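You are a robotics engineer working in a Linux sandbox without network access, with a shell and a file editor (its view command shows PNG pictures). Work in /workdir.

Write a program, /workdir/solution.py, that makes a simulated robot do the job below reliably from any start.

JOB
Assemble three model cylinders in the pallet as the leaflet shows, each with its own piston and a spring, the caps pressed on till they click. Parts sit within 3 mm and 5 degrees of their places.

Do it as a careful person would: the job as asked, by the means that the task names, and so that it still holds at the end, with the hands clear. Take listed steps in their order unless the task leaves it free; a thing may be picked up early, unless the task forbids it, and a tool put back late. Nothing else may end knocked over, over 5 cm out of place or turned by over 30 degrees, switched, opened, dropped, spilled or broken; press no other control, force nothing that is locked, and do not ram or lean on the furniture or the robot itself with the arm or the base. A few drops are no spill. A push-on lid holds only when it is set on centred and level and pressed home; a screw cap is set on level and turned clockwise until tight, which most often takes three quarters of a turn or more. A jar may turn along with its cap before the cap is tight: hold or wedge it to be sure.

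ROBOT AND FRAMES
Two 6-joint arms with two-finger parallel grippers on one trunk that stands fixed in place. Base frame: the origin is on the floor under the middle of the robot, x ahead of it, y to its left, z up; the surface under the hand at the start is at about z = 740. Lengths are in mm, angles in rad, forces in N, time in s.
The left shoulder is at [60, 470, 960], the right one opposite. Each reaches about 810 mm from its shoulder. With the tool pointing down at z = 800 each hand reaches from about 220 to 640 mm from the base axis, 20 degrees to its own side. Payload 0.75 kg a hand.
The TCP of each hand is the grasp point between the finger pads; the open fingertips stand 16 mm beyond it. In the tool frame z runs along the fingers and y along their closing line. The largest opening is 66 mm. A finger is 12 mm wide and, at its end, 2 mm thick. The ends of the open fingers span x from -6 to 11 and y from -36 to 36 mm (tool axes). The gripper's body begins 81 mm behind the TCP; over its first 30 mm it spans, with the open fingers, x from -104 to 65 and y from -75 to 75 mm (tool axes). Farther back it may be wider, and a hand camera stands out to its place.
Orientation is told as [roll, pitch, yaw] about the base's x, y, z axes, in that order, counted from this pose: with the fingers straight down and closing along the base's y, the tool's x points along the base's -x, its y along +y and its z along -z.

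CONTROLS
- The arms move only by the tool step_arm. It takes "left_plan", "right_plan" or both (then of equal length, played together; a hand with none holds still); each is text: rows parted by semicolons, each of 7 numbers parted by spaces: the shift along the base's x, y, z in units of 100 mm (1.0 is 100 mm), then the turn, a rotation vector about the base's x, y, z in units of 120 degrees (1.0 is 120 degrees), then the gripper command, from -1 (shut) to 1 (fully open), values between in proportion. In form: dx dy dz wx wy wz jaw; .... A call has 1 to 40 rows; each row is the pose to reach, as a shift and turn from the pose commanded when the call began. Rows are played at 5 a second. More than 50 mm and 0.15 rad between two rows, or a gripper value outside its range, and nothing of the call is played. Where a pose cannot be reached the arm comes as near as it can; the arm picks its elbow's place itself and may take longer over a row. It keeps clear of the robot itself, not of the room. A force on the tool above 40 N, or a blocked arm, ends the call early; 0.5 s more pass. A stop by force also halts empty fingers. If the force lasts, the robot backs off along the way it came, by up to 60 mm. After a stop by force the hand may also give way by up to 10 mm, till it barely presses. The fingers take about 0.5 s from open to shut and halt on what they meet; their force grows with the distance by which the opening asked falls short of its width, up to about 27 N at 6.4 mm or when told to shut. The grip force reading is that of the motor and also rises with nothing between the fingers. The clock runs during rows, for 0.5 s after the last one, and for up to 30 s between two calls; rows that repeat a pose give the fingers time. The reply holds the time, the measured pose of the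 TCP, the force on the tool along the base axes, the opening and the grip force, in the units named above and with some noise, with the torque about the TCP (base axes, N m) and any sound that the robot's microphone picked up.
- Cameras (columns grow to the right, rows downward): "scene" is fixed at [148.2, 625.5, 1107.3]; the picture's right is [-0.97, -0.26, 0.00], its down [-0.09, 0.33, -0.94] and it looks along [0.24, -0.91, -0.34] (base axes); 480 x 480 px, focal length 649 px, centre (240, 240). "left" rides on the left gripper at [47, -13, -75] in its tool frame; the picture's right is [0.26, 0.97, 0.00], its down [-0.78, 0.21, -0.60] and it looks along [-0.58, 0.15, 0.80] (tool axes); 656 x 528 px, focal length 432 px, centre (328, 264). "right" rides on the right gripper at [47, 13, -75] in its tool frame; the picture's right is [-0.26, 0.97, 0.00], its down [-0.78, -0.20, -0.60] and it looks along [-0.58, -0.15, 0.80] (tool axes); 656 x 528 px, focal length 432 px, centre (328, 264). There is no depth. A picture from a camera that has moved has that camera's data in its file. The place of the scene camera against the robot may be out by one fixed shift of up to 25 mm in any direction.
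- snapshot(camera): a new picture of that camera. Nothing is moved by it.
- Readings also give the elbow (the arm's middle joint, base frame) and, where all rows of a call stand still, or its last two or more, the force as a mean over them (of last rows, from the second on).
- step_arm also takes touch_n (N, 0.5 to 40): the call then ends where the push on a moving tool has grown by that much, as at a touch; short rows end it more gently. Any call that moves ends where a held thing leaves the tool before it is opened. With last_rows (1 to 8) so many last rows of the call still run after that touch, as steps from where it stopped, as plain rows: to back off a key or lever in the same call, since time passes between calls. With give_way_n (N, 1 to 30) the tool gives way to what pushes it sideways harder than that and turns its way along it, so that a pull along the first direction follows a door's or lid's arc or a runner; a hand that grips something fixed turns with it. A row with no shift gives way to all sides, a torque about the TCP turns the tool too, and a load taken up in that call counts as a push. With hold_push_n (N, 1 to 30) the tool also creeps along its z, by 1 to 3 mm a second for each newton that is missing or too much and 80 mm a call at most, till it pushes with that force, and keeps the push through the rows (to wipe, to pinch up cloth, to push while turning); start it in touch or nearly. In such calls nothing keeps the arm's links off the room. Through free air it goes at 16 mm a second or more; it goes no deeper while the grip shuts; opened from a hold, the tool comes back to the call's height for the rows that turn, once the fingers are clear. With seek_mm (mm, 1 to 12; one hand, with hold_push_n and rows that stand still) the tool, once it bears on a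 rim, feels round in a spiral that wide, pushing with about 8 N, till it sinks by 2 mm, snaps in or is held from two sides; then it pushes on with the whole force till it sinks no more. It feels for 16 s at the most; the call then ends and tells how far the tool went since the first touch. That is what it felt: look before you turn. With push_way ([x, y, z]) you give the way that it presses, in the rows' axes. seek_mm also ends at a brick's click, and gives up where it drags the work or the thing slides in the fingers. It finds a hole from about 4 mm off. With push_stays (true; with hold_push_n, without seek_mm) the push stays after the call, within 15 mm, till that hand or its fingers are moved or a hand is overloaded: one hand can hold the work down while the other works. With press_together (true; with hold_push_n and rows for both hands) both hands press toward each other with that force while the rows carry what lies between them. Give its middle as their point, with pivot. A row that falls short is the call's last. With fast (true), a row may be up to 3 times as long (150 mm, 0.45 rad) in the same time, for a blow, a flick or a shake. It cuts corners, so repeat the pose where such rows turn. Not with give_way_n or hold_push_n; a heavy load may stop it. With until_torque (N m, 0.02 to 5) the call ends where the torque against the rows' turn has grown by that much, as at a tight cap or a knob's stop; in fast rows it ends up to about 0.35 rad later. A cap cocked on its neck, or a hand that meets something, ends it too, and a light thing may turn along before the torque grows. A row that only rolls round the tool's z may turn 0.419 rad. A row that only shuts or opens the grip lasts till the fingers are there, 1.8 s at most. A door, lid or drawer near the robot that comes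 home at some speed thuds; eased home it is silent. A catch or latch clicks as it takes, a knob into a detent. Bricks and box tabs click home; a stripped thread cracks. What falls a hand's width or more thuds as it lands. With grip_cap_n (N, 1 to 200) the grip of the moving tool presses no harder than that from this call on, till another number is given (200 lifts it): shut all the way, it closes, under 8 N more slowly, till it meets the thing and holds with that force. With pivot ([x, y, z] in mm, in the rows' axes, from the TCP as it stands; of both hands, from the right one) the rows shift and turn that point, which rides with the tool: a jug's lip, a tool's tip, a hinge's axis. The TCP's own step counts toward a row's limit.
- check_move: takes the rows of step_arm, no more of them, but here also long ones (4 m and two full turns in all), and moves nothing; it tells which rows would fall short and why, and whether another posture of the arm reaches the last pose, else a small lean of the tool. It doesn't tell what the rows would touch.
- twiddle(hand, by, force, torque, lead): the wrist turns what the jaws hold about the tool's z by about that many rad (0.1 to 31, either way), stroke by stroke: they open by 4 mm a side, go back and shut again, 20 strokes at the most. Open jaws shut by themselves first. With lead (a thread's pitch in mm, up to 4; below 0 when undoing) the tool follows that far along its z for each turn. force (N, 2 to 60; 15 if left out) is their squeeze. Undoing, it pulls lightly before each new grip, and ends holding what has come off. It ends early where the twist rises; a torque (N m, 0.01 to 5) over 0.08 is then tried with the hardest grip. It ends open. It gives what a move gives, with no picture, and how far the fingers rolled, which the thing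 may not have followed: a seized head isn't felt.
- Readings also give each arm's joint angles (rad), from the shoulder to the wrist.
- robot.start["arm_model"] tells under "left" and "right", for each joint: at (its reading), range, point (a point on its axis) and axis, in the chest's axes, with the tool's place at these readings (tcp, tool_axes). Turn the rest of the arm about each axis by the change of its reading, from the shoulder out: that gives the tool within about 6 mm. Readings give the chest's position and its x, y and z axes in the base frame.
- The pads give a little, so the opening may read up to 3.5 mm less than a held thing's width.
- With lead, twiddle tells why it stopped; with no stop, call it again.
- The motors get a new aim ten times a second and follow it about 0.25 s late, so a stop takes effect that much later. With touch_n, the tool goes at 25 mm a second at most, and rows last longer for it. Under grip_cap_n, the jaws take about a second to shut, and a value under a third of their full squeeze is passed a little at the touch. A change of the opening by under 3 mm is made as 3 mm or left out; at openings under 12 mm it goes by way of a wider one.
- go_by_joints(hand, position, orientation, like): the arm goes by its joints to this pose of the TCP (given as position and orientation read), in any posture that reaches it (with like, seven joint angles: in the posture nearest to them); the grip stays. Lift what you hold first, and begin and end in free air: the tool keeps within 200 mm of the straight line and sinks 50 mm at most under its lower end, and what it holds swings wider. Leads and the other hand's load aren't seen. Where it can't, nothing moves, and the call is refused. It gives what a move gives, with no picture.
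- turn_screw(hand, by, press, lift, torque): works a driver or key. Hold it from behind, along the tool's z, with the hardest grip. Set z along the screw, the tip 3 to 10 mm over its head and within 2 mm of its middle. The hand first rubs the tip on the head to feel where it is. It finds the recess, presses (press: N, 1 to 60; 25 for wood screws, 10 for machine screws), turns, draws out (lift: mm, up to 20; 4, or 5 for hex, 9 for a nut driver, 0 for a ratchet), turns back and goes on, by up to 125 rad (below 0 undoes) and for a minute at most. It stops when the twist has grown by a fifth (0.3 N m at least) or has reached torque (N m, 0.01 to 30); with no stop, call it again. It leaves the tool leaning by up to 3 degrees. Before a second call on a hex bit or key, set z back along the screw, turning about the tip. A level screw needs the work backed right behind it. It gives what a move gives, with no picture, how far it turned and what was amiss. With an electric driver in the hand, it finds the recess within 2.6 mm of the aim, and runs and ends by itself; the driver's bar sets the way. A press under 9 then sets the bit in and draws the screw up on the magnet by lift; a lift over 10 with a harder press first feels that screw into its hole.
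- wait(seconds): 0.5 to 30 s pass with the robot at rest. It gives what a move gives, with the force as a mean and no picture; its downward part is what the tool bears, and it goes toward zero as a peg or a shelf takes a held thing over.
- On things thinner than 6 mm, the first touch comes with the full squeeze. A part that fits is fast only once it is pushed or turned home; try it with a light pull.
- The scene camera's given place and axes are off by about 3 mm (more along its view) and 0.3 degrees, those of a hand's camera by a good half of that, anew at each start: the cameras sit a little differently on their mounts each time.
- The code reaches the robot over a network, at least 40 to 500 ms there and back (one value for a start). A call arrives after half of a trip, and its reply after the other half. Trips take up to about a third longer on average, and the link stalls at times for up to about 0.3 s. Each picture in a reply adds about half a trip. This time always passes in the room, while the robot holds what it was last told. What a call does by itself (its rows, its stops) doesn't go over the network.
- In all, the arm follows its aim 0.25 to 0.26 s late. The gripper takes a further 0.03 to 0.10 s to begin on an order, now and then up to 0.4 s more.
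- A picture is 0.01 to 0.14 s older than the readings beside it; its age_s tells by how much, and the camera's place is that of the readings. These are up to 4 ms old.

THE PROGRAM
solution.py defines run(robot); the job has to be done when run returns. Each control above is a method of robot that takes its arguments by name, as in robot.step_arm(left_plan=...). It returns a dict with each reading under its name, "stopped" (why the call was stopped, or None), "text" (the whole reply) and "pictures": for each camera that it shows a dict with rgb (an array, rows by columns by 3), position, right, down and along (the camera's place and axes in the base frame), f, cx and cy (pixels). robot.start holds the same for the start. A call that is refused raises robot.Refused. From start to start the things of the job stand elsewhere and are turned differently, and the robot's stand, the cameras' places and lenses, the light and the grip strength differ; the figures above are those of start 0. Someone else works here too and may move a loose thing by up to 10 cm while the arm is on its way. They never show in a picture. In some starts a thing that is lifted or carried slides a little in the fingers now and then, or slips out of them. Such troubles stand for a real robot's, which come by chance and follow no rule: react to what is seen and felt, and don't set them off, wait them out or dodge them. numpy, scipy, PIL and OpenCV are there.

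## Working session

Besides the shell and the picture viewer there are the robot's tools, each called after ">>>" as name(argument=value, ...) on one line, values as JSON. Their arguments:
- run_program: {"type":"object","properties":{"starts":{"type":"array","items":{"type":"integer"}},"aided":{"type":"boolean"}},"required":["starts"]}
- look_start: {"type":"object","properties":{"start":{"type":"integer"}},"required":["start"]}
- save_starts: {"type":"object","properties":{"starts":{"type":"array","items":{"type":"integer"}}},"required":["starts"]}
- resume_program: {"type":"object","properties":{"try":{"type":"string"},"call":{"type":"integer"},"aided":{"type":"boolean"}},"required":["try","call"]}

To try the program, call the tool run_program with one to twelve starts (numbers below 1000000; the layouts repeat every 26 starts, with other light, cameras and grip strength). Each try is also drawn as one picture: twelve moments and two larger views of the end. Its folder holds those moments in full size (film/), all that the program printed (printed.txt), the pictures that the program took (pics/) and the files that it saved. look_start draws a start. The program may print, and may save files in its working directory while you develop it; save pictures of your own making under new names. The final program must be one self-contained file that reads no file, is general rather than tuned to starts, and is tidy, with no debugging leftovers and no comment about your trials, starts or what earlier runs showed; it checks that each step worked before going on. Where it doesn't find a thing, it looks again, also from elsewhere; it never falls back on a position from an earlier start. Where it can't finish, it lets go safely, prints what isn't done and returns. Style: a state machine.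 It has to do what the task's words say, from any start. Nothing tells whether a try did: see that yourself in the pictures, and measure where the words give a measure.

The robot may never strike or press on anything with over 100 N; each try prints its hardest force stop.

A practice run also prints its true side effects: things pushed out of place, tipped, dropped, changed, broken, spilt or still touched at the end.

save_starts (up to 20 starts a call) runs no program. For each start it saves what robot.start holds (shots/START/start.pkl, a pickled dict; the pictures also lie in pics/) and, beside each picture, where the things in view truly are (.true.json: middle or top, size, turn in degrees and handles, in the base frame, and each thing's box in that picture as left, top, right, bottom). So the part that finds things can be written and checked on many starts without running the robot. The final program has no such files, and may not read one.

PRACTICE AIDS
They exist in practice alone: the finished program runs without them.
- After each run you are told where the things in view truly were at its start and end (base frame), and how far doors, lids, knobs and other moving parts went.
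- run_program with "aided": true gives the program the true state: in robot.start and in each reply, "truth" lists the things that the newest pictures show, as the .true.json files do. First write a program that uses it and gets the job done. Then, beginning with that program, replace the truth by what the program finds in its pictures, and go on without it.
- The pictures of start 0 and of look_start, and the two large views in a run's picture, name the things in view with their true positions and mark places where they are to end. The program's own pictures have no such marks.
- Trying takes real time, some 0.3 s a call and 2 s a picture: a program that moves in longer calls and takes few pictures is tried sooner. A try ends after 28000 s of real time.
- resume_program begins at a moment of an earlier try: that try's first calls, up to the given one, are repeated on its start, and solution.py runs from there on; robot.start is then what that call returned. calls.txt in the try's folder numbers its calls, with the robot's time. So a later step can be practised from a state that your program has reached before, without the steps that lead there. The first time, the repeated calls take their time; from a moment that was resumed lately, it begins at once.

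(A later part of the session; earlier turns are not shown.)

```bash
cd /workdir; cat src/c_arm.py
```

```text
# ---------------------------------------------------------------- the arms

JOINTS = [0, 1, 3, 4, 5, 6]
STIFFNESS = np.array([60, 205, 245, 15, 100, 15]) * 1000.0      # of the joints, in N mm per rad
STICKING = np.array([0.9, 1.6, 1.8, 1.8, 2.6, 2.0]) / 1000      # what a shake leaves of friction
PLAY = np.array([4, 13, -5.5, 4, 4, 5]) / 1000      # command that it takes to free a joint
WOBBLE = np.array([0.6] * 3 + [0.005] * 3)          # what no model of the arm's errors explains
# Doubt about the joints' offsets, their bending, the tool's and the shoulder's seats, and wobble.
ERRORS = np.r_[0.03, 0.015, 0.02, 0.05, 0.03, 0.04, [0.01] * 3,
               [1.5] * 3, [0.015] * 3, [3.0] * 3, [0.005] * 3, WOBBLE]
METRIC = np.array([1, 1, 1, 200, 200, 200])
WIDE = 66.0


class Interrupted(Exception):
    """A move was ended early by the robot."""


def shake(first, last, waves):
    """Rows of joint offsets: waves whose height runs from first to last times PLAY."""
    rows = 6 * waves
    return np.outer(np.linspace(first, last, rows) * np.sin((np.arange(rows) + 0.5) * np.pi / 3), PLAY)


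def between(first, second, part):
    return nudged(first, part * twist_between(first, second))


def tool_axes(heading, lean):
    """The fingers close along a level line and lean out toward the heading."""
    return turn(UP * heading) @ turn([0, -lean, 0]) @ TOOL_DOWN


class Droop:
    """A Kalman filter for how far the joints rest from their command.

    Its states: five weights that bear on the joints, a rest for each joint that holds
    only nearby, and the twist by which the remembered command is off.
    """
    NEARBY = np.array([0.7, 1, 1, 1.5, 1.5, 1.5]) / 1000

    def __init__(self):
        self.values = np.r_[0.021, 0.011, -0.007, np.zeros(8)]
        self.cov = np.diag(np.r_[0.012, 0.008, [0.008] * 3, self.NEARBY, [8.0] * 3, [0.004] * 3] ** 2)
        self.last = np.zeros(6)

    @staticmethod
    def terms(pose, joints):
        wrist = (lever(-200 * pose[:3, 2]) @ joints)[2]
        loads = np.zeros((6, 5))
        loads[[1, 2], [0, 1]] = wrist[1:3] / (500, 300)
        loads[[1, 2, 4], [2, 3, 4]] = (joints[2] - wrist)[[1, 2, 4]] / 200
        return np.c_[loads, np.eye(6)]

    def at(self, pose, joints):
        return self.terms(pose, joints) @ self.values

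    def lose_command(self):
        self.cov[11:, :] = self.cov[:, 11:] = 0
        self.cov[11:, 11:] = np.diag(np.square([8.0] * 3 + [0.02] * 3))

    def learn(self, q, pose, joints, lag):
        """Takes in a command less its reading; returns the twist that mends the command."""
        kept, near = np.exp(-np.linalg.norm(q - self.last) / 0.3), slice(5, 11)
        self.last = q
        self.values[near] *= kept
        self.cov[near, :] *= kept
        self.cov[:, near] *= kept
        self.cov[near, near] += (1 - kept ** 2) * np.diag(self.NEARBY ** 2)
        matrix = np.c_[self.terms(pose, joints), np.linalg.inv(joints)]
        link = self.cov @ matrix.T
        gain = link @ np.linalg.inv(matrix @ link + np.diag(STICKING ** 2))
        change = gain @ (lag - self.at(pose, joints))
        self.values, self.cov = self.values + change[:11], self.cov - gain @ link.T
        return -change[11:]


class Arm:
    """One arm: its chain, the errors of its readings, and its moves between true poses."""

    def __init__(self, side, robot, world):
        self.side, self.robot, self.world = side, robot, world
        start = robot.start
        model = start["arm_model"][side]
        chest = frame(start["chest position"], squared(np.array(start["chest axes"]).T))
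        self.home = np.array(model["at"])[JOINTS]
        self.limits = np.array(model["range"])[JOINTS]
        self.points = carry(chest, np.array(model["point"])[JOINTS])
        self.axes = unit(np.array(model["axis"])[JOINTS] @ chest[:3, :3].T)
        self.tool = chest @ frame(model["tcp"], squared(np.array(model["tool_axes"]).T))
        self.shoulder = self.points[1]
        self.slot, self.error = world.enrol(self, ERRORS), np.zeros(len(ERRORS))
        self.q, self.cached, self.clicks = self.home, None, 0
        self.read(start)
        world.narrow(self.sensitivity(len(world.cov))[:3], 7.0)
        self.droop = Droop()
        self.command = frame(self.commanding(self.q)[:3, 3], TOOL_DOWN)
        self.mount = np.linalg.inv(self.chain(self.q)[0]) @ camera_pose(start["pictures"][side])
        self.mounted = False
        self.goal = self.last_look = self.pose()
        self.opening = WIDE

    def chain(self, q):
        """The tool's pose as the robot reckons it, and its twist per turn of each joint."""
        rotation, shift, axes, points = np.eye(3), np.zeros(3), [], []
        for axis, point, angle in zip(self.axes, self.points, q - self.home):
            axes.append(rotation @ axis)
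            points.append(rotation @ point + shift)
            rotation = rotation @ turn(axis * angle)
            shift = points[-1] - rotation @ point
        pose = frame(shift, rotation) @ self.tool
        return pose, np.c_[np.cross(axes, pose[:3, 3] - points), axes].T

    def truly(self, q):
        """The tool's true pose at these readings, and its twist per unit of each error."""
        pose, joints = self.chain(q + self.error[:6])
        pitching = joints[:, [1, 2, 4]]
        rest = np.hstack([pitching * pitching[2] / 400, both(pose[:3, :3]),
                          lever(pose[:3, 3] - self.shoulder), np.eye(6)])
        return nudged(pose, rest @ self.error[6:]), np.hstack([joints, rest])

    def solve(self, pose, q, model):
        """Joint readings that come nearest to the pose."""
        for _ in range(25):
            now, matrix = model(q)
            miss, matrix = twist_between(now, pose) * METRIC, matrix[:, :6] * METRIC[:, None]
            step = np.linalg.solve(matrix.T @ matrix + 4 * np.eye(6), matrix.T @ miss)
            size = np.abs(step).max()
            q = q + step * min(1.0, 0.4 / (size + 1e-9))
            q[2] = max(q[2], 0.1)
            if size < 2e-5:
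                break
        return q

    def reaches(self, pose, bend=0.55):
        """Whether the arm gets there with its elbow and wrist bent by at least so much."""
        if np.linalg.norm(carry(pose, [0, 0, -200]) - self.shoulder) > 620:
            return False
        q = self.solve(pose, self.home, self.truly)
        miss = twist_between(self.truly(q)[0], pose) * METRIC
        return bool(np.abs(miss).max() < 0.5 and q[2] > bend and q[4] > 0.8 * bend - 0.1
                    and (q > self.limits[:, 0] + 0.1).all() and (q < self.limits[:, 1] - 0.1).all())

    def detour(self, first, last):
        """A pose to pass on a wide turn, so that the wrist goes round the way that it can."""
        if np.linalg.norm(turn_between(first, last)) < 2.0:
            return []
        halfway = (self.q + self.solve(last, self.home, self.truly)) / 2
        return [frame((first + last)[:3, 3] / 2, self.truly(halfway)[0][:3, :3])]

    def bearing(self, place):
        return np.arctan2(place[1] - self.shoulder[1], place[0] - self.shoulder[0])

    def correct(self, change):
        self.error, self.cached = self.error + change, None

    def state(self):
        if self.cached is None:
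            self.cached = self.truly(self.q)
        return self.cached

    def pose(self):
        return self.state()[0]

    def camera(self):
        return self.pose() @ self.mount

    def sensitivity(self, size):
        matrix = np.zeros((6, size))
        matrix[:, self.slot] = self.state()[1]
        return matrix

    def read(self, reply):
        self.force = float(np.linalg.norm(reply[self.side + "_force"]))
        self.clicks += any(word in str(reply.get("heard")) for word in ("snap", "click"))
        axes = Rotation.from_euler("xyz", reply[self.side + "_orientation"]).as_matrix() @ TOOL_DOWN
        angles = np.array(reply[self.side + "_joint angles"])[JOINTS]
        self.q = self.solve(frame(reply[self.side + "_position"], axes), angles, self.chain)
        self.gap, self.cached = reply[self.side + "_finger_gap"], None

    def snapshot(self):
        shot = self.robot.snapshot(camera=self.side)["pictures"][self.side]
        moved = np.linalg.norm(twist_between(self.last_look, self.pose()) * METRIC)
        self.world.fade(self, self.slot[-6:], self.error[-6:], WOBBLE, 0.97 * np.exp(-moved / 90))
        self.last_look = self.pose()
        picture = Picture(shot)
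        if not self.mounted and self.opening == WIDE:
            mount = picture.fit_mount(self.mount, self.gap)
            if mount is not None:
                self.mount, self.mounted = mount, True
        picture.hide_fingers(self.mount, self.gap)
        return picture

    def commanding(self, q):
        """The command under which the joints rest at these readings."""
        return self.chain(q + self.droop.at(*self.chain(q)))[0]

    def take_bearings(self):
        """Starts afresh from where the arm is, when it has not done as it was told."""
        self.command, self.goal = self.commanding(self.q), self.pose()
        self.droop.lose_command()

    def play(self, path):
        """Commands a list of joint readings, row by row."""
        self.send([self.commanding(q) for q in path])

    def send(self, commands):
        poses = [self.command]
        for last in commands:
            first = poses[-1]
            twist = twist_between(first, last)
            count = int(max(np.linalg.norm(twist[:3]) / 45, np.linalg.norm(twist[3:]) / 0.14)) + 1
            poses += [between(first, last, k / count) for k in range(1, count + 1)]
        scale, jaw = np.array([100] * 3 + [np.radians(120)] * 3), 2 * self.opening / WIDE - 1
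        for first in range(1, len(poses), 40):
            batch = poses[first:first + 40]
            rows = [np.r_[twist_between(self.command, pose) / scale, jaw] for pose in batch]
            plan = "; ".join(" ".join("%.6f" % value for value in row) for row in rows)
            try:
                reply = self.robot.step_arm(**{self.side + "_plan": plan})
            except self.robot.Refused as refusal:
                self.goal = self.pose()
                raise Interrupted(refusal) from refusal
            self.read(reply)
            self.command = batch[-1]
            if reply["stopped"]:
                self.take_bearings()
                raise Interrupted(reply["stopped"])

    def joints_along(self, poses):
        path = [self.q]
        for pose in poses:
            path.append(self.solve(pose, path[-1], self.truly))
        return np.array(path[1:])

    def travel(self, *stops, stride=28.0):
        """Goes through the poses along straight lines, with a lead for the joints' friction."""
        poses = [self.goal]
        for stop in stops:
            first = poses[-1]
            count = int(1.5 * np.linalg.norm(twist_between(first, stop) * METRIC) / stride) + 2
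            parts = np.arange(1, count + 1) / count
            poses += [between(first, stop, part * part * (3 - 2 * part)) for part in parts]
        path = self.joints_along(poses)
        lead = 0.85 * np.abs(PLAY) * np.clip(np.diff(path, axis=0) / 0.0006, -1, 1)
        self.goal = stops[-1]
        self.play([*(path[1:] + lead), path[-1] + lead[-1], path[-1]])
        if np.linalg.norm(twist_between(self.goal, self.pose()) * METRIC) > 30:
            self.take_bearings()

    def settle(self, pose, swing=1.7):
        """Comes to rest on a nearby pose in free air, and learns how the command is off."""
        q = self.joints_along([pose])[0]
        self.goal = pose
        self.play([*(q + shake(swing, 0.3, 5)), q])
        lag = self.solve(self.command, self.q, self.chain) - self.q
        self.command = nudged(self.command, self.droop.learn(self.q, *self.chain(self.q), lag))

    def ease(self, pose, swing=1.15):
        """Goes slowly to a nearby pose, shaking just enough to keep the joints free."""
        waves = int(np.clip(np.linalg.norm(twist_between(self.goal, pose)[:3]) / 5, 2, 4))
        offsets = np.r_[shake(swing, swing, waves), shake(swing, 0.4, 2), np.zeros((1, 6))]
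        parts = np.minimum(np.arange(1, len(offsets) + 1) / (6 * waves), 1)
        path = self.joints_along([between(self.goal, pose, part) for part in parts])
        self.goal = pose
        self.play(path + offsets)

    def grip(self, opening):
        """Opens or shuts the fingers where the hand is."""
        self.opening = float(np.clip(opening, 0, WIDE))
        self.send([self.command] * 4)

    def push(self, force):
        """Bears down with the fingertips, by the joints' torques alone, so nothing slides."""
        pose, joints = self.chain(self.q)
        torque = -force * (lever(pose[:3, :3] @ TOE) @ joints)[2]
        first, last = self.command, self.commanding(self.q + torque / STIFFNESS)
        self.send([between(first, last, part) for part in (0.2, 0.4, 0.6, 0.8, 1, 1, 1)])
        self.goal = self.pose()
```

```bash
cd /workdir; cat src/d_bench.py
```

```text
# ---------------------------------------------------------------- finding and following things

CREEP = np.array([0.2, 0.2, 0.15, 0.015, 0.015, 0.0])    # of a held part, from look to look
ASKEW = np.array([2.0, 2.0, 2.0, 0.08, 0.08, 0.0])       # doubt about a part that was upset
STANDING = np.array([30, 30, 0.1, 0.001, 0.001, 0.0])
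LYING = np.array([10, 10, 0.5, 0.02, 0.02, 0.2])
LEANING = np.array([10, 10, 3.0, 0.2, 0.2, 0.2])
UNTURNED = np.zeros((1, 3))
COLOURS = ("red", "black", "silver")
HAND = np.array([[x, y, z] for x in np.linspace(-104, 65, 9) for y in np.linspace(-75, 75, 7) for z in (-81, -111)]
                + [[x, y, -200] for x in (-45, 45) for y in (-45, 45)])


def finger_points(opening):
    """Corners of the fingers' sections, in the tool frame."""
    return np.array([[x, sign * (opening / 2 + out), 15.9 - back]
                     for back in (0, 4, 8, 13, 20, 30, 42) for sign in (1, -1)
                     for x in (-2.5 - 0.36 * back, 3.5, 9.5 + 0.2 * back)
                     for out in (0.1 * back, 2.5 + 0.42 * back)])


class Bench(World):
    """The things of the job, and the ways to find them in a picture."""

    def __init__(self):
        super().__init__()
        self.trays = {colour: self.add(colour + " tray", Tray(colour)) for colour in ("blue", "green")}
        self.pallet = self.add("pallet", Pallet())
        self.bodies, self.pistons, self.springs, self.caps = [], [], [], []
        for colour in COLOURS:
            narrow = colour == "black"
            self.bodies.append(self.add(colour + " body", body(colour, 8.2 if narrow else 10.2)))
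            self.pistons.append(self.add("piston of the %s cylinder" % colour,
                                         piston("silver", 7.9) if narrow else piston("black", 9.9)))
            self.springs.append(self.add("spring of the %s cylinder" % colour, Spring()))
            self.caps.append(self.add("cap of the %s cylinder" % colour, cap()))
        self.stock = {"blue": self.bodies + self.pistons, "green": self.caps + self.springs}
        self.fixtures = [*self.trays.values(), self.pallet]
        self.pockets, self.centre = {}, None
        self.views = []     # the last pictures and their cameras' poses, the newest first

    def others(self, thing):
        return [other for other in self.known() if other is not thing]

    def ground(self, points):
        """The height of the table, tray or pallet at these places."""
        heights = [thing.shape.top(carry_back(thing.pose(), points))
                   for thing in self.fixtures if thing.local is not None]
        return TABLE + np.max([np.zeros(len(points)), *heights], axis=0)

    def vacant(self, points, thing, margin):
        """Which of these places lie at least margin from the other parts."""
        free = np.ones(len(points), bool)
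        for other in self.others(thing):
            if isinstance(other.shape, Round) and not other.held():
                apart = np.linalg.norm(points[:, :2] - other.place()[:2], axis=1)
                free &= apart > other.shape.radius + margin
        return free

    def surroundings(self, points):
        """The distance from the robot's stand, and from where the leaflet and other things may be."""
        x, y, z = (points - self.centre).T
        return min(np.maximum(points[:, 0] - 195, z - 125).min(),
                   np.maximum(65 + 0.57 * z - 0.82 * x, np.abs(y) - 250).min(),
                   np.max([z - 90, 385 - np.abs(y), -x], axis=0).min())

    def clearance(self, points, skipped, spare=0.0):
        """The points' least distance from all things but some."""
        return min(((thing.shape.distance(carry_back(thing.pose(), points)) - spare).min()
                    for thing in self.known() if thing not in skipped), default=np.inf)

    def room(self, tool, opening, skipped):
        """The hand's least distance from the table and from all things but some."""
        fingers, hand = carry(tool, finger_points(opening)), carry(tool, HAND)
        low = hand[hand[:, 2] < TABLE + 65]
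        points, spare = np.r_[fingers, low], np.r_[np.zeros(len(fingers)), np.full(len(low), 7)]
        return min(fingers[:, 2].min() - TABLE + 4, hand[:, 2].min() - TABLE - 7,
                   self.surroundings(hand), self.clearance(points, skipped, spare))

    def free_spots(self, part):
        """Places on the table and in the trays where the part can be stood."""
        spots = self.centre + grid(400, 10)
        x, y = (spots - self.centre).T[:2]
        spots = spots[(spots[:, 0] > 280) & (x > -200) & (x < np.where(np.abs(y) < 345, 40, -45))]
        spots[:, 2] = self.ground(spots)
        spots = spots[self.vacant(spots, part, part.shape.radius + 25)]
        for fixture in self.fixtures:
            spots = spots[fixture.shape.distance(carry_back(fixture.pose(), spots - 20 * UP)) > 31]
        return spots

    def refine(self, picture, camera, thing, pose, reach):
        """The best level shift of a pose, up to reach, and its score."""
        pixel, others = np.linalg.norm(pose[:3, 3] - camera[:3, 3]) / picture.f, self.others(thing)
        if reach > 12 * pixel:
            shifts, reach = grid(reach, 2.5 * pixel), 4.5 * pixel
            pose = self.match(picture, camera, thing.shape, pose, shifts, UNTURNED, 2.5, others)[0]
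        return self.match(picture, camera, thing.shape, pose, grid(reach, pixel), UNTURNED, 1.0, others)

    def score(self, picture, arm, thing):
        """How well a thing fits the arm's newest picture about where it is taken to be."""
        return self.refine(picture, arm.camera(), thing, thing.pose(), 0.6)[1]

    def candidates(self, picture, camera, thing, centre, reach, stances, floor=None):
        """Rough poses of a thing round a centre, and their scores, the likeliest first."""
        shape, found = thing.shape, []
        small = isinstance(shape, Round)
        tile, turns = 40 if small else 120, np.outer(shape.yaws, UP)
        for middle in np.r_[centre[:2], floor or TABLE] + grid(reach + tile / 2, tile):
            if self.in_view(picture, camera, shape, frame(middle)) < 0.25:
                continue
            step = (2.5 if small else 4.0) * np.linalg.norm(middle - camera[:3, 3]) / picture.f
            spots = middle + grid(tile / 2 + step, step)
            if small and floor is None:
                spots[:, 2] = self.ground(spots)
                pixels = picture.project(camera, spots + shape.middle)[0]
                spots = spots[self.vacant(spots, thing, 2.0)
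                              & picture.outlined(pixels, shape.colour, 6 * shape.radius / step)]
            for stance in stances if len(spots) else ():
                found.append(self.match(picture, camera, shape, stance, spots, turns, 2.5 if small else 3.5))
        return sorted(found, key=itemgetter(1), reverse=True)

    def find_part(self, picture, arm, part, centre, reach):
        """Looks for a part that stands upright."""
        camera = arm.camera()
        found = [self.match(picture, camera, part.shape, pose, grid(2.5, 0.5), UNTURNED, 1.0)
                 for pose, _ in self.candidates(picture, camera, part, centre, reach, part.shape.stances)[:4]]
        pose, score = max(found, key=itemgetter(1), default=(None, 0))
        if score > PLAIN:
            self.put(part, pose, STANDING)
            self.fit(picture, arm, {part: pose})

    def lay(self, picture, arm, part, pose, floor):
        """Fits a part that lies on the ground, or about on some floor, from a rough pose.

        Returns how far the fit is to be trusted.
        """
        shape, camera = part.shape, arm.camera()
        rests = abs(slant(pose) - shape.rests).min() < 0.1
        spread = LEANING if floor or not rests else STANDING if slant(pose) < 0.1 else LYING
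        for span in (7.0, 4.0):
            if floor is None:
                middle = carry(pose, [shape.middle])
                over = pose[2, 3] + shape.lowest(pose[2, 2]) - self.ground(middle)[0]
                if spread is STANDING:
                    over = min((over - stance[2, 3] for stance in shape.stances), key=abs)
                sight = middle[0] - camera[:3, 3]
                pose = shifted(pose, -over * sight / sight[2])
            self.put(part, pose, spread)
            agreed = self.fit(picture, arm, {part: pose}, span).get(part, 0)
            pose = part.pose()
        propped = self.clearance(part.middle()[None], [part]) < np.hypot(shape.radius, shape.height / 2) + 2
        return np.sqrt(agreed) * (1.15 if spread is STANDING else 1.0 if rests else 0.85 if propped else 0.6)

    def evidence(self, views, part):
        """How well the part's pose fits in some views, and on how long an outline that rests."""
        scores, lengths = [], []
        for picture, camera in views:
            curve = self.outline(picture, camera, part.shape, part.pose(), self.others(part), 3.0)
            pixels, normal, _ = picture.normals(camera, *placed(part.pose(), curve))
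            free = picture.pick(picture.free, pixels)
            if not scores or free.sum() > 0.6 * len(free) > 0:
                scores.append(self.refine(picture, camera, part, part.pose(), 3.0 if scores else 0.1)[1])
                lengths.append(picture.weights(pixels, normal, curve[:, 6])[:, 0] @ free + 0.2)
        return np.average(scores, weights=lengths), lengths[0]

    def sifted(self, picture, camera, part, on_top):
        """The picture without the other things or, if the part may be on top of one, their edges."""
        sifted = Sifted(picture)
        for other in self.others(part):
            shape, pose = other.shape, other.pose()
            if self.in_view(picture, camera, shape, pose) == 0:
                continue
            for corners in shape.walls:
                sifted.rule_out(picture.project(camera, carry(pose, corners))[0])
            for corners in () if on_top else shape.hulls:
                sifted.cover(picture.project(camera, carry(pose, corners))[0])
            curve = self.outline(picture, camera, shape, pose, (), 4.0)
            for pixel, (x, y), _ in zip(*picture.normals(camera, *placed(pose, curve))) if on_top else ():
                sifted.rule_out(pixel + np.outer((-2, 2), (-y, x)))
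        return sifted

    def find_fallen(self, arm, part, centre, reach, floor):
        """Looks for a part that may lie in any way, but not where it was often sought in vain.

        What the newest picture suggests has to agree with the ones before it.
        """
        views = [(self.sifted(picture, camera, part, bool(floor)), camera) for picture, camera in self.views]
        (picture, camera), before, tried = views[0], self.remember(), []
        most, best = 0.0, before
        for pose, _ in self.candidates(picture, camera, part, centre, reach, part.shape.tumbles, floor)[:250]:
            middle = carry(pose, part.shape.middle)
            near = [other for other in tried if np.linalg.norm(other[:3, 3] - pose[:3, 3]) < 25]
            if (len(tried) < 24 and len(near) < 14 and self.surroundings(middle[None]) > -35
                    and sum(level_distance(middle, place) < 10 for place in part.refuted) < 4
                    and all(np.linalg.norm((other - pose)[:3, 2:] * [20, 1]) > 5 for other in near)):
                tried.append(pose)
                trust = self.lay(picture, arm, part, pose, floor)
                score, length = self.evidence(views, part)
                if trust * score > NOVEL and (trust * score - 0.13) * length > most:
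                    most, best = (trust * score - 0.13) * length, self.remember()
                self.restore(before)
        self.restore(best)
        return best is not before

    def find_fixture(self, picture, arm, thing, centre, reach):
        """Looks for a tray or the pallet, and keeps it only if its outline then fits."""
        found = self.candidates(picture, arm.camera(), thing, centre, reach, thing.shape.stances)
        if not found or found[0][1] < 0.12:
            return False
        pose, before = found[0][0], self.remember()
        self.put(thing, shifted(pose, (TABLE - pose[2, 3]) * UP), RESTING)
        if self.fit(picture, arm, {thing: pose}, 12.0).get(thing, 0) > 0.45:
            return True
        self.restore(before)
        return False

    def follow(self, picture, arm, thing):
        """The thing's rough pose in the picture, or None. It may have been nudged a little."""
        camera, least = arm.camera(), SEEN if isinstance(thing.shape, Round) else 0.6 * SEEN
        doubt = min(2.5 * self.doubt(thing, arm)[:2].max() + 0.5, 20)
        pose, score = self.refine(picture, camera, thing, thing.pose(), doubt)
        if thing.holder is None and score < 0.6:
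            nudge, better = self.refine(picture, camera, thing, thing.pose(), doubt + 6)
            if better > max(1.3 * score, least + 0.1):
                self.loosen(thing, RESTING * np.linalg.norm(nudge[:3, 3] - thing.place()) / 30)
                return nudge
        return pose if score > least else None

    def track(self, picture, arm, things):
        """Fits things to a picture. Returns for each how much of its outline then agrees."""
        guesses = {thing: self.follow(picture, arm, thing) for thing in things}
        agreed = self.fit(picture, arm, {thing: pose for thing, pose in guesses.items() if pose is not None}, 5.0)
        return {thing: agreed.get(thing, 0.0) for thing in things}

    def relocate(self, picture, arm, things):
        """Doubts what was learnt of the arm, and moves it to where these things fit best together."""
        camera, total = arm.camera(), 0
        shifts = np.vstack([grid(16, 1.3) + UP * z for z in range(-15, 16, 3)])
        for thing in things:
            curve = self.outline(picture, camera, thing.shape, thing.pose(), self.others(thing), 12.0)
            if len(curve) > 5:
                total = total + picture.scores(camera, posed(thing.pose(), curve), PLAIN_PATCH, shifts, 2.5)
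            if thing.holder is None:
                self.loosen(thing, RESTING * [0.03, 0.03, 0, 0, 0, 0.05])
        self.cov[arm.slot, arm.slot] += (0.35 * ERRORS) ** 2
        matrix = arm.sensitivity(len(self.cov))[:, arm.slot]
        link = (matrix * ERRORS ** 2).T
        twist = np.r_[-shifts[np.argmax(total)] * np.any(total), 0, 0, 0]
        arm.correct(link @ np.linalg.solve(matrix @ link, twist))

    def agreement(self, agreed, sizes):
        return np.average([agreed[thing] for thing in sizes], weights=list(sizes.values()))

    def look(self, arm):
        """Takes a picture and fits the known things to it. Returns it and the things seen."""
        picture, camera = arm.snapshot(), arm.camera()
        for thing in self.known():
            self.loosen(thing, CREEP if thing.held() else RESTING / 300)
        shown = {thing: self.in_view(picture, camera, thing.shape, thing.pose()) for thing in self.known()
                 if thing.holder is arm or not thing.held()}
        things, before = [thing for thing in shown if shown[thing] > 0.25], self.remember()
        sizes = {thing: shown[thing] * min(thing.shape.reach, 50) / np.linalg.norm(thing.place() - camera[:3, 3])
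                 for thing in things if not thing.held()}
        agreed = self.track(picture, arm, things)
        if sum(sizes.values()) > 0.15 and self.agreement(agreed, sizes) < 0.6:
            first = self.remember()
            self.restore(before)
            self.relocate(picture, arm, sizes)
            again = self.track(picture, arm, things)
            if self.agreement(again, sizes) > max(self.agreement(agreed, sizes) + 0.12, 0.45):
                agreed = again
            else:
                self.restore(first)
        self.views = [(picture, arm.camera()), *self.views[:2]]
        return picture, {thing for thing in agreed if agreed[thing] > 0.35}

    def reconsider(self, picture, arm, part, shifts, turns):
        """Moves a part to a clearly better fit among some shifts and turns. Returns its score.

        The new fit must not owe its edges to other things.
        """
        camera, before = arm.camera(), self.remember()
        pictures = picture, self.sifted(picture, camera, part, True)
        present, present_own = (self.score(each, arm, part) for each in pictures)
        rough = self.match(picture, camera, part.shape, part.pose(), shifts, turns, 2.5, self.others(part))[0]
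        self.put(part, rough, ASKEW, part.holder)
        self.fit(picture, arm, {part: rough}, 7.0)
        score, own = (self.score(each, arm, part) for each in pictures)
        if min(score, 0.85) > max(1.2 * present, FOUND) and own > max(present_own, NOVEL):
            return score
        self.restore(before)
        return present

    def take_stock(self, picture, arm, seen, centre, reach, parts):
        """Looks anew for the fixtures and the loose parts that are not where they were."""
        def missed(thing, share):
            return (thing.local is not None and thing not in seen
                    and self.in_view(picture, arm.camera(), thing.shape, thing.pose()) > share)
        for fixture in self.fixtures:
            if missed(fixture, 0.5):
                self.find_fixture(picture, arm, fixture, fixture.place(), 110)
        for part in parts:
            if missed(part, 0.9):
                part.forget()
        for part in parts:
            if part.local is None:
                self.find_part(picture, arm, part, centre, reach)

    def read_marks(self, picture, arm):
        """Tells the pockets apart by the colours of the marks before them."""
        shape, colours = self.pallet.shape, []
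        for y in shape.pockets:
            patch = np.array([[shape.mark_x + a, y + b, shape.base] for a in (-1.5, 0, 1.5) for b in range(-10, 11, 2)])
            pixels = picture.project(arm.camera(), carry(self.pallet.pose(), patch))[0]
            free = picture.pick(picture.free, pixels) > 0
            if free.mean() < 0.4:
                return
            colours.append(np.median(picture.pick(picture.rgb, pixels[free]), axis=0))
        colours = np.array(colours)
        redness = colours[:, 0] / (colours[:, 1:].mean(1) + 4)
        red = int(redness.argmax())
        black, silver = sorted({0, 1, 2} - {red}, key=lambda index: colours[index].sum())
        if redness[red] > 1.15 * redness[silver] and colours[silver].sum() > 1.15 * colours[black].sum():
            self.pockets = dict(zip(COLOURS, np.array(shape.pockets)[[red, black, silver]]))
```

```bash
cd /workdir; sed -n 1,380p src/e_job.py
```

```text
# ---------------------------------------------------------------- the job

CARRY = 803.0                           # whatever hangs lowest on a hand travels at this height
LANE = np.array([-80.0, 0.0, 46.0])     # parts are carried this low along the pallet's front
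# Leans of the fingers against a part's axis: those with which it can be fitted, and all others.
LEANS = list(np.radians([10, 5, 15, 20, 0, 24, 28]))
STEEP = sorted(np.radians([*range(-175, 0, 5), *range(35, 181, 5)]), key=lambda lean: abs(lean - 0.33))
SWINGS = np.radians(np.arange(-90, 91, 15))
HELD = np.array([0.8, 0.8, 0.4, 0.015, 0.015, 0.0])      # doubt about a part just gripped
SEATED = np.array([0.3, 0.3, 0.3, 0.005, 0.005, 0.0])    # about one in its pocket or bore
PERCHED = np.array([0.8, 0.8, 1.5, 0.03, 0.03, 0.0])     # about a cap
AIMS = np.array([[0, 0, 0], [0, 0, 0], [-1, 0, 0], [1, 0, 0], [0, 1, 0], [0, -1, 0]])
MOST_SETBACKS = 20                      # for one part

# For each kind: how far below its top the fingertips grip, the width there, from what slant
# (degrees) and height it rocks back upright, and the score from which it is plainly seen in its
# place; then the height of its foot over its host's: at the mouth, once it has entered, when let
# go, and at home.
Handling = namedtuple("Handling", "bite width rocks drop plain mouth entered release home")
HANDLING = {"body": Handling(12.0, 40.0, 46, 20, 0.5, 24.0, 22.0, 13.5, 15.0),
            "piston": Handling(7.0, 8.0, 38, 20, 0.25, 21.0, 18.8, 14.5, 2.0),
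            "spring": Handling(6.0, 15.8, 21, 16, 0.68, 21.0, 18.8, 13.5, 5.0),
            "cap": Handling(3.5, 40.0, 72, 60, 0.6, 25.0, 24.8, 24.8, 21.0)}
CAP_ON_SPRING = 24.0


class Unfinished(Exception):
    """The present step cannot be done."""


def handling(part):
    return HANDLING[part.shape.kind]


def pointing(point, target, heading, lean):
    """The tool's pose that has a point of the tool at target."""
    axes = tool_axes(heading, lean)
    return frame(target - axes @ point, axes)


def placing(held, foot, heading):
    """The tool's pose that stands a part, held so in the tool frame, upright at foot."""
    axes = tool_axes(heading, 0)
    axis = axes @ held[:3, 2]
    axes = turn(unit(np.cross(axis, UP)) * np.arccos(np.clip(axis[2], -1, 1))) @ axes
    return frame(foot - axes @ held[:3, 3], axes)


def lean_in(held):
    """The fingers' lean against the axis of a part that is held so."""
    return np.arctan2(-held[0, 2], -held[2, 2])


class Job:
    """The state machine: each state is a method that returns the next one."""

    def __init__(self, robot):
        self.bench = bench = Bench()
        self.arms = {side: Arm(side, robot, bench) for side in SIDES}
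        self.hosts = {part: bench.pallet for part in bench.bodies}
        for parts in (bench.pistons, bench.springs, bench.caps):
            self.hosts.update(zip(parts, bench.bodies))
        self.done, self.failed = [], {}
        self.part = self.lean = self.spin = self.heading = self.opening = None
        self.takers = None      # if the part is to be put down: the arms that must then reach it
        self.taken_at = None    # the tool's pose when it gripped the part
        self.search = []        # where a missing part is yet to be sought
        self.floor = None       # the height that it is taken to lie at, if not on the ground
        self.inserted = False   # whether it was led into its place, rather than lost over it
        self.nudged = False     # whether the last try at it was a push instead of a grip
        self.arm = self.arms["left"]
        self.setbacks = self.misses = self.presses = self.clicks = 0

    def run(self):
        state = self.survey
        while state is not None:
            try:
                state = state()
            except Interrupted:
                self.setbacks += 1
                state = self.recover if self.setbacks < 2 * MOST_SETBACKS else self.report
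            except Unfinished as reason:
                self.failed.setdefault(self.part, str(reason))
                state = self.give_up

    def setback(self, reason):
        self.setbacks += 1
        if self.setbacks > MOST_SETBACKS and self.part not in self.failed:
            raise Unfinished(reason)

    # ------------------------------------------------------------ moves

    def make_way(self, arm):
        for other in self.arms.values():
            if other is not arm:
                self.park(other)

    def fly(self, arm, pose):
        """Takes the hand over everything on the table to a pose."""
        self.make_way(arm)
        self.go_over(arm, pose)

    def park(self, arm):
        pose = frame([350, 0.92 * arm.shoulder[1], 930], tool_axes(0, 0))
        if np.linalg.norm(arm.goal[:3, 3] - pose[:3, 3]) > 40:
            self.go_over(arm, pose)

    def cleared(self, arm, pose, height):
        """The pose, raised if need be so that all on the hand is at least at this height."""
        hanging = np.vstack([TIP, HAND] + [carry(thing.local, hull) for thing in self.bench.things
                                           if thing.holder is arm for hull in thing.shape.hulls])
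        return raised(pose, max(0, height - carry(pose, hanging)[:, 2].min()))

    def go_over(self, arm, pose):
        stops = [pose]
        if np.linalg.norm((twist_between(arm.goal, pose) * METRIC)[[0, 1, 3, 4, 5]]) > 15:
            first, last = (self.cleared(arm, end, CARRY) for end in (arm.goal, pose))
            stops = [*([first] if first[2, 3] > arm.goal[2, 3] + 3 else []), *arm.detour(first, last),
                     *([last] if last[2, 3] > pose[2, 3] + 3 else []), pose]
        arm.travel(*stops)

    def go_round(self, arm, pose):
        """Carries the part to a pose over the pallet without passing over the other cylinders."""
        pallet, held = self.bench.pallet, self.part.local
        start, end = (carry_back(pallet.pose(), (tool @ held)[:3, 3]) for tool in (arm.goal, pose))
        corner = np.clip(start[1], -pallet.shape.half[1], pallet.shape.half[1])
        lane = [self.cleared(arm, placing(held, carry(pallet.pose(), LANE + [0, y, 0]), self.heading), TABLE + LANE[2])
                for y in (corner, end[1])]
        if (np.abs(start[:2]) < pallet.shape.half).all() or not all(arm.reaches(stop, 0.3) for stop in lane):
            self.go_over(arm, pose)
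        else:
            first = self.cleared(arm, arm.goal, TABLE + LANE[2])
            arm.travel(first, *arm.detour(first, lane[0]), *lane, pose)

    def inspect(self, arms, point, distance, swing=0.0):
        """Looks at a point from about this far, with the first of the arms that can."""
        spot = np.array([47, 0, -75]) + distance * unit(np.array([-0.42, 0, 0.9]))
        for lean in np.radians([0, 10, 20, 30, -15, -30]):
            for arm in arms:
                pose = pointing(spot, point, arm.bearing(point) + swing * np.sign(arm.shoulder[1]), lean)
                if (pose[0, 3] > 265 + 90 * min(lean, 0) and arm.reaches(pose, 0.35)
                        and (distance > 200 or self.bench.room(pose, WIDE, []) > 4)):
                    arm.opening = WIDE
                    self.fly(arm, pose)
                    return arm, *self.bench.look(arm)
        return None, None, set()

    def let_go(self, opening=None):
        """Opens just enough to clear the part (higher up, if the fingers jam) and draws back."""
        arm, opening = self.arm, opening or handling(self.part).width + 6
        for _ in range(3):
            arm.grip(opening)
            if arm.gap > opening - 1.5:
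                break
            arm.grip(opening - 4)
            arm.ease(raised(arm.goal, 3))
        self.bench.views = []
        self.draw_back()

    def draw_back(self):
        arm = self.arm
        arm.travel(raised(arm.goal, 22), stride=10)
        arm.opening = WIDE
        arm.travel(shifted(arm.goal, arm.goal[:3, :3] @ [5, 0, -20]))

    def holds(self):
        return abs(self.arm.gap + 1.3 - handling(self.part).width) < 3.0

    def sees_held(self, picture):
        """Measures anew how the part sits in the fingers, between which it can slide and pivot."""
        axes = self.arm.pose()[:3, :3]
        shifts = grid(10, 0.7)[:, [0, 2, 1]] @ axes.T
        turns = np.outer(np.radians(np.arange(-35, 36, 5)), axes[:, 1])
        return self.bench.reconsider(picture, self.arm, self.part, shifts, turns) > SEEN

    # ------------------------------------------------------------ plans

    def nearest(self, point):
        return sorted(self.arms.values(), key=lambda arm: np.linalg.norm(arm.shoulder - point))

    def loose_parts(self):
        return [part for part in self.hosts if part not in self.done and part.holder is None]

    def seat(self, height):
        """The point on the axis of the part's place, this high over its host's foot."""
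        shape = self.part.shape
        y = self.bench.pockets[shape.colour] if shape.kind == "body" else 0
        return carry(self.hosts[self.part].pose(), [0, y, 0]) + UP * height

    def height(self):
        return (self.part.place() - self.seat(0))[2]

    def easiest(self, arm, poses, opening, skipped, bend, margin=1.0):
        """The key of the pose that is in reach and leaves the hand most room, or None."""
        options = []
        for key, pose in poses.items():
            heading = np.arctan2(-pose[0, 1], pose[1, 1])
            swing = (heading - arm.bearing(pose[:3, 3]) + np.pi) % (2 * np.pi) - np.pi
            if abs(swing) < 1.75 and pose[0, 3] > 220 and slant(pose) > 125:
                room = self.bench.room(pose, opening, skipped) - 12 * abs(pose[2, 1])
                if room > margin:
                    options.append((abs(swing) + 0.2 * abs(heading) + 3 * abs(pose[2, 1])
                                    + 0.06 * max(0, 6 - room) ** 2, key))
        return next((key for _, key in sorted(options)
                     if arm.reaches(poses[key], bend) and arm.reaches(raised(poses[key], 50), bend)), None)

    def gripping(self, spin, lean):
        """The tool's pose that grips the part, and how far it had to rise to clear the ground.

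        Spin and lean count in the part's frame, as if it stood upright.
        """
        part, how = self.part, handling(self.part)
        pad = TIP - [0, 0, 1.0 if abs(lean) < 0.55 else 3.0]
        pose = part.pose() @ pointing(pad, UP * (part.shape.height - how.bite + 1), spin, lean)
        corners = carry(pose, [TIP + [x, y * (how.width / 2 + 8.5), 0] for x in (-3.5, 3.5) for y in (-1, 1)])
        rise = max(0.0, self.bench.ground(part.middle()[None])[0] + 0.7 - corners[:, 2].min())
        return raised(pose, rise), rise

    def pick_spin(self, arm, lean, opening, bend, margin):
        pose = self.part.pose()
        ahead = (unit((pose[:3, 3] - arm.shoulder) * [1, 1, 0]) + 20 * UP * (slant(pose) > 3)) @ pose[:3, :3]
        grips = {spin: self.gripping(spin, lean)
                 for spin in np.arctan2(ahead[1], ahead[0]) + np.radians(np.arange(0, 360, 15))}
        return self.easiest(arm, {spin: tool for spin, (tool, rise) in grips.items() if rise < 3},
                            opening, [self.part], bend, margin)

    def place_heading(self, arm, held, bend):
        foot = self.seat(handling(self.part).release)
        return self.easiest(arm, {heading: placing(held, foot, heading) for heading in arm.bearing(foot) + SWINGS},
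                            handling(self.part).width + 6, [self.part, self.hosts[self.part]], bend)

    def route(self, leans, margin, fitting):
        """An arm, lean and opening with which the part can be picked, and fitted if that is asked."""
        part, pose = self.part, self.part.pose()
        ends = part.shape.ends if slant(pose) > 60 else [frame()]
        for opening, lean, end in product(handling(part).width + np.array([12, 6]), leans, ends):
            part.local = pose @ end
            held = np.linalg.inv(self.gripping(0, lean)[0]) @ part.pose()
            for arm in self.nearest(part.place()):
                if (self.pick_spin(arm, lean, opening, 0.5, margin) is not None
                        and (not fitting or self.place_heading(arm, held, 0.6) is not None)):
                    return arm, lean, opening
        part.local = pose
        return None

    def lettings(self):
        """Costs and tool poses over the origin from which the held part comes upright.

        Failing that it is laid down, turned another way each time, to be gripped better.
        """
        part, how, upright, flat = self.part, handling(self.part), [], []
        rests, spun = part.shape.rests[1:], frame(axes=turn(UP * 1.4 * (self.setbacks % 3 - 1)))
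        for lean in [lean_in(part.local), *np.radians(np.arange(-85, 86, 5))]:
            tool = pointing(carry(part.local, part.shape.middle), np.zeros(3), 0, lean)
            pose = tool @ part.local
            tool = raised(tool, -pose[2, 3] - part.shape.lowest(pose[2, 2]))
            least = max(0, 10 - carry(tool, HAND)[:, 2].min(), 1 - carry(tool, [TIP, TOE])[:, 2].min())
            for fall in least + np.array([0, 14, 32]):
                if slant(pose) < how.rocks and fall < how.drop:
                    upright.append((fall / 15 + 2 * slant(pose) / how.rocks, raised(tool, fall)))
                flat.append((fall + min(abs(slant(pose) - rests) + rests / 4), spun @ raised(tool, fall)))
        return sorted(upright, key=itemgetter(0))[:12] + sorted(flat, key=itemgetter(0))[:3]

    def setting_down(self):
        """The tool's pose that leaves the held part on a free place, as upright and low as can be."""
        part, arm, bench = self.part, self.arm, self.bench
        spots, chosen = bench.free_spots(part), []
        stretch = np.max([np.linalg.norm(spots - taker.shoulder, axis=1) for taker in self.takers], axis=0)
        for index in np.argsort(stretch):
            if len(chosen) < 14 and all(level_distance(spots[index], spots[other]) > 35 for other in chosen):
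                chosen.append(index)
        options = [(cost + stretch[index] / 100 + 0.3 * abs(swing),
                    frame(spots[index], turn(UP * (arm.bearing(spots[index]) + swing))) @ tool)
                   for (cost, tool), index, swing in product(self.lettings(), chosen, SWINGS)]
        for _, pose in sorted(options, key=itemgetter(0)):
            if bench.room(pose, handling(part).width + 6, [part]) > 2 and arm.reaches(pose, 0.45):
                return pose
        return self.taken_at

    # ------------------------------------------------------------ states: finding

    def survey(self):
        """Finds the trays and the parts in them."""
        bench = self.bench
        for colour, arm in zip(("blue", "green"), self.arms.values()):
            tray, side = bench.trays[colour], np.sign(arm.shoulder[1])
            for x, y in ((420, 230), (420, 380), (420, 90), (540, 200), (540, 380), (340, 230)):
                point = np.array([x, side * y, TABLE])
                picture = self.inspect([arm], point, 360)[1]
                if picture and bench.find_fixture(picture, arm, tray, point, 170):
                    break
            else:
                raise Unfinished("the %s is not to be seen" % tray.name)
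            arm.settle(arm.goal)
            for distance, swing in ((280, 0), (240, 0.5), (240, -0.5), (300, 0.9), (300, -0.9)):
                if swing < 0 and all(part.local is not None for part in bench.stock[colour]):
                    break
                _, picture, seen = self.inspect([arm], tray.place(), distance, swing)
                if picture:
                    bench.take_stock(picture, arm, seen, tray.place(), 100, bench.stock[colour])
        return self.find_pallet

    def find_pallet(self):
        """Finds the pallet, and from its marks which pocket takes which body."""
        bench = self.bench
        middle = np.mean([tray.place() for tray in bench.trays.values()], axis=0)
        for y, distance, swing in ((0, 300, 0.4), (0, 260, -0.2), (0, 340, 0.8), (0, 340, -0.6),
                                   (100, 340, 0), (-100, 340, 0)):
            point = middle + [0, y, 0]
            arm, picture, seen = self.inspect(self.nearest(point), point, distance, swing)
            if picture and (bench.pallet in seen or bench.find_fixture(picture, arm, bench.pallet, point, 110)):
                bench.read_marks(picture, arm)
                if bench.pockets:
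                    bench.centre = bench.pallet.place().copy()
                    return self.choose
        raise Unfinished("the pallet and its marks are not to be seen")

    def choose(self):
        """Takes up the leaflet's next step: the bodies, then pistons, springs and caps."""
        bench = self.bench
        earlier = [None] * 3
        for parts in (bench.bodies, bench.pistons, bench.springs, bench.caps):
            ready = [part for part, before in zip(parts, earlier)
                     if part not in [*self.done, *self.failed] and before in [None, *self.done]]
            if ready:
                self.part = min(ready, key=lambda part: np.inf if part.local is None
                                else level_distance(part.place(), bench.centre))
                self.setbacks = self.misses = self.presses = 0
                self.search, self.floor, bench.views = [], None, []
                return self.plan
            earlier = parts
        return self.finish

    def miss(self):
        """Plans where to look for a part that is not where it should be: near there first."""
        bench, part = self.bench, self.part
        self.setback("it is never where it seemed to be")
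        part.forget()
        points = [fixture.place() for fixture in bench.fixtures]
        points += [bench.centre + [x, y, 0] for x in (-130, 20) for y in range(-480, 481, 160)]
        last = points[0] if part.last_place is None else np.r_[part.last_place[:2], TABLE]
        points.sort(key=lambda point: level_distance(point, last))
        mouth = self.seat(handling(part).mouth)
        on_mouth = [(mouth, swing, mouth[2] - 1) for swing in (0.7, 0) if level_distance(last, mouth) < 35]
        elsewhere = self.search or [(point, swing, None) for swing in (0, 0.8) for point in points]
        self.search = [(last, 0, None), *on_mouth, (last, 0.8, None), (last, -0.8, None), *elsewhere]
        return self.hunt

    def hunt(self):
        """Looks for the part at the next place: on the ground, or in or on the mouth that is for it."""
        bench, part = self.bench, self.part
        if not self.search:
            raise Unfinished("it is nowhere to be seen")
        point, swing, self.floor = self.search.pop(0)
        arm, picture, seen = self.inspect(self.nearest(point), point, 150 if self.floor else 250, swing)
        if picture is None:
            return self.hunt
        if self.floor:
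            self.arm = arm
            self.seat_part()
            if bench.score(picture, arm, part) > handling(part).plain:
                return self.verify
            part.forget()
        bench.take_stock(picture, arm, seen, point, 140, [other for other in self.loose_parts() if other is not part])
        return self.examine if bench.find_fallen(arm, part, point, 10 if self.floor else 110, self.floor) else self.hunt

    def examine(self):
        """Looks from close by and from another side at how a part lies that may have fallen."""
        bench, part = self.bench, self.part
        part.forget()
        point = part.last_place
        for distance, swing in ((165, -0.6), (165, 0.9), (210, 0.3)):
            arm, picture, _ = self.inspect(self.nearest(point), point, distance, swing)
            if picture and bench.find_fallen(arm, part, point, 20, self.floor):
                return self.plan
        part.refuted += [point, point]
        return self.hunt if self.search else self.miss
```

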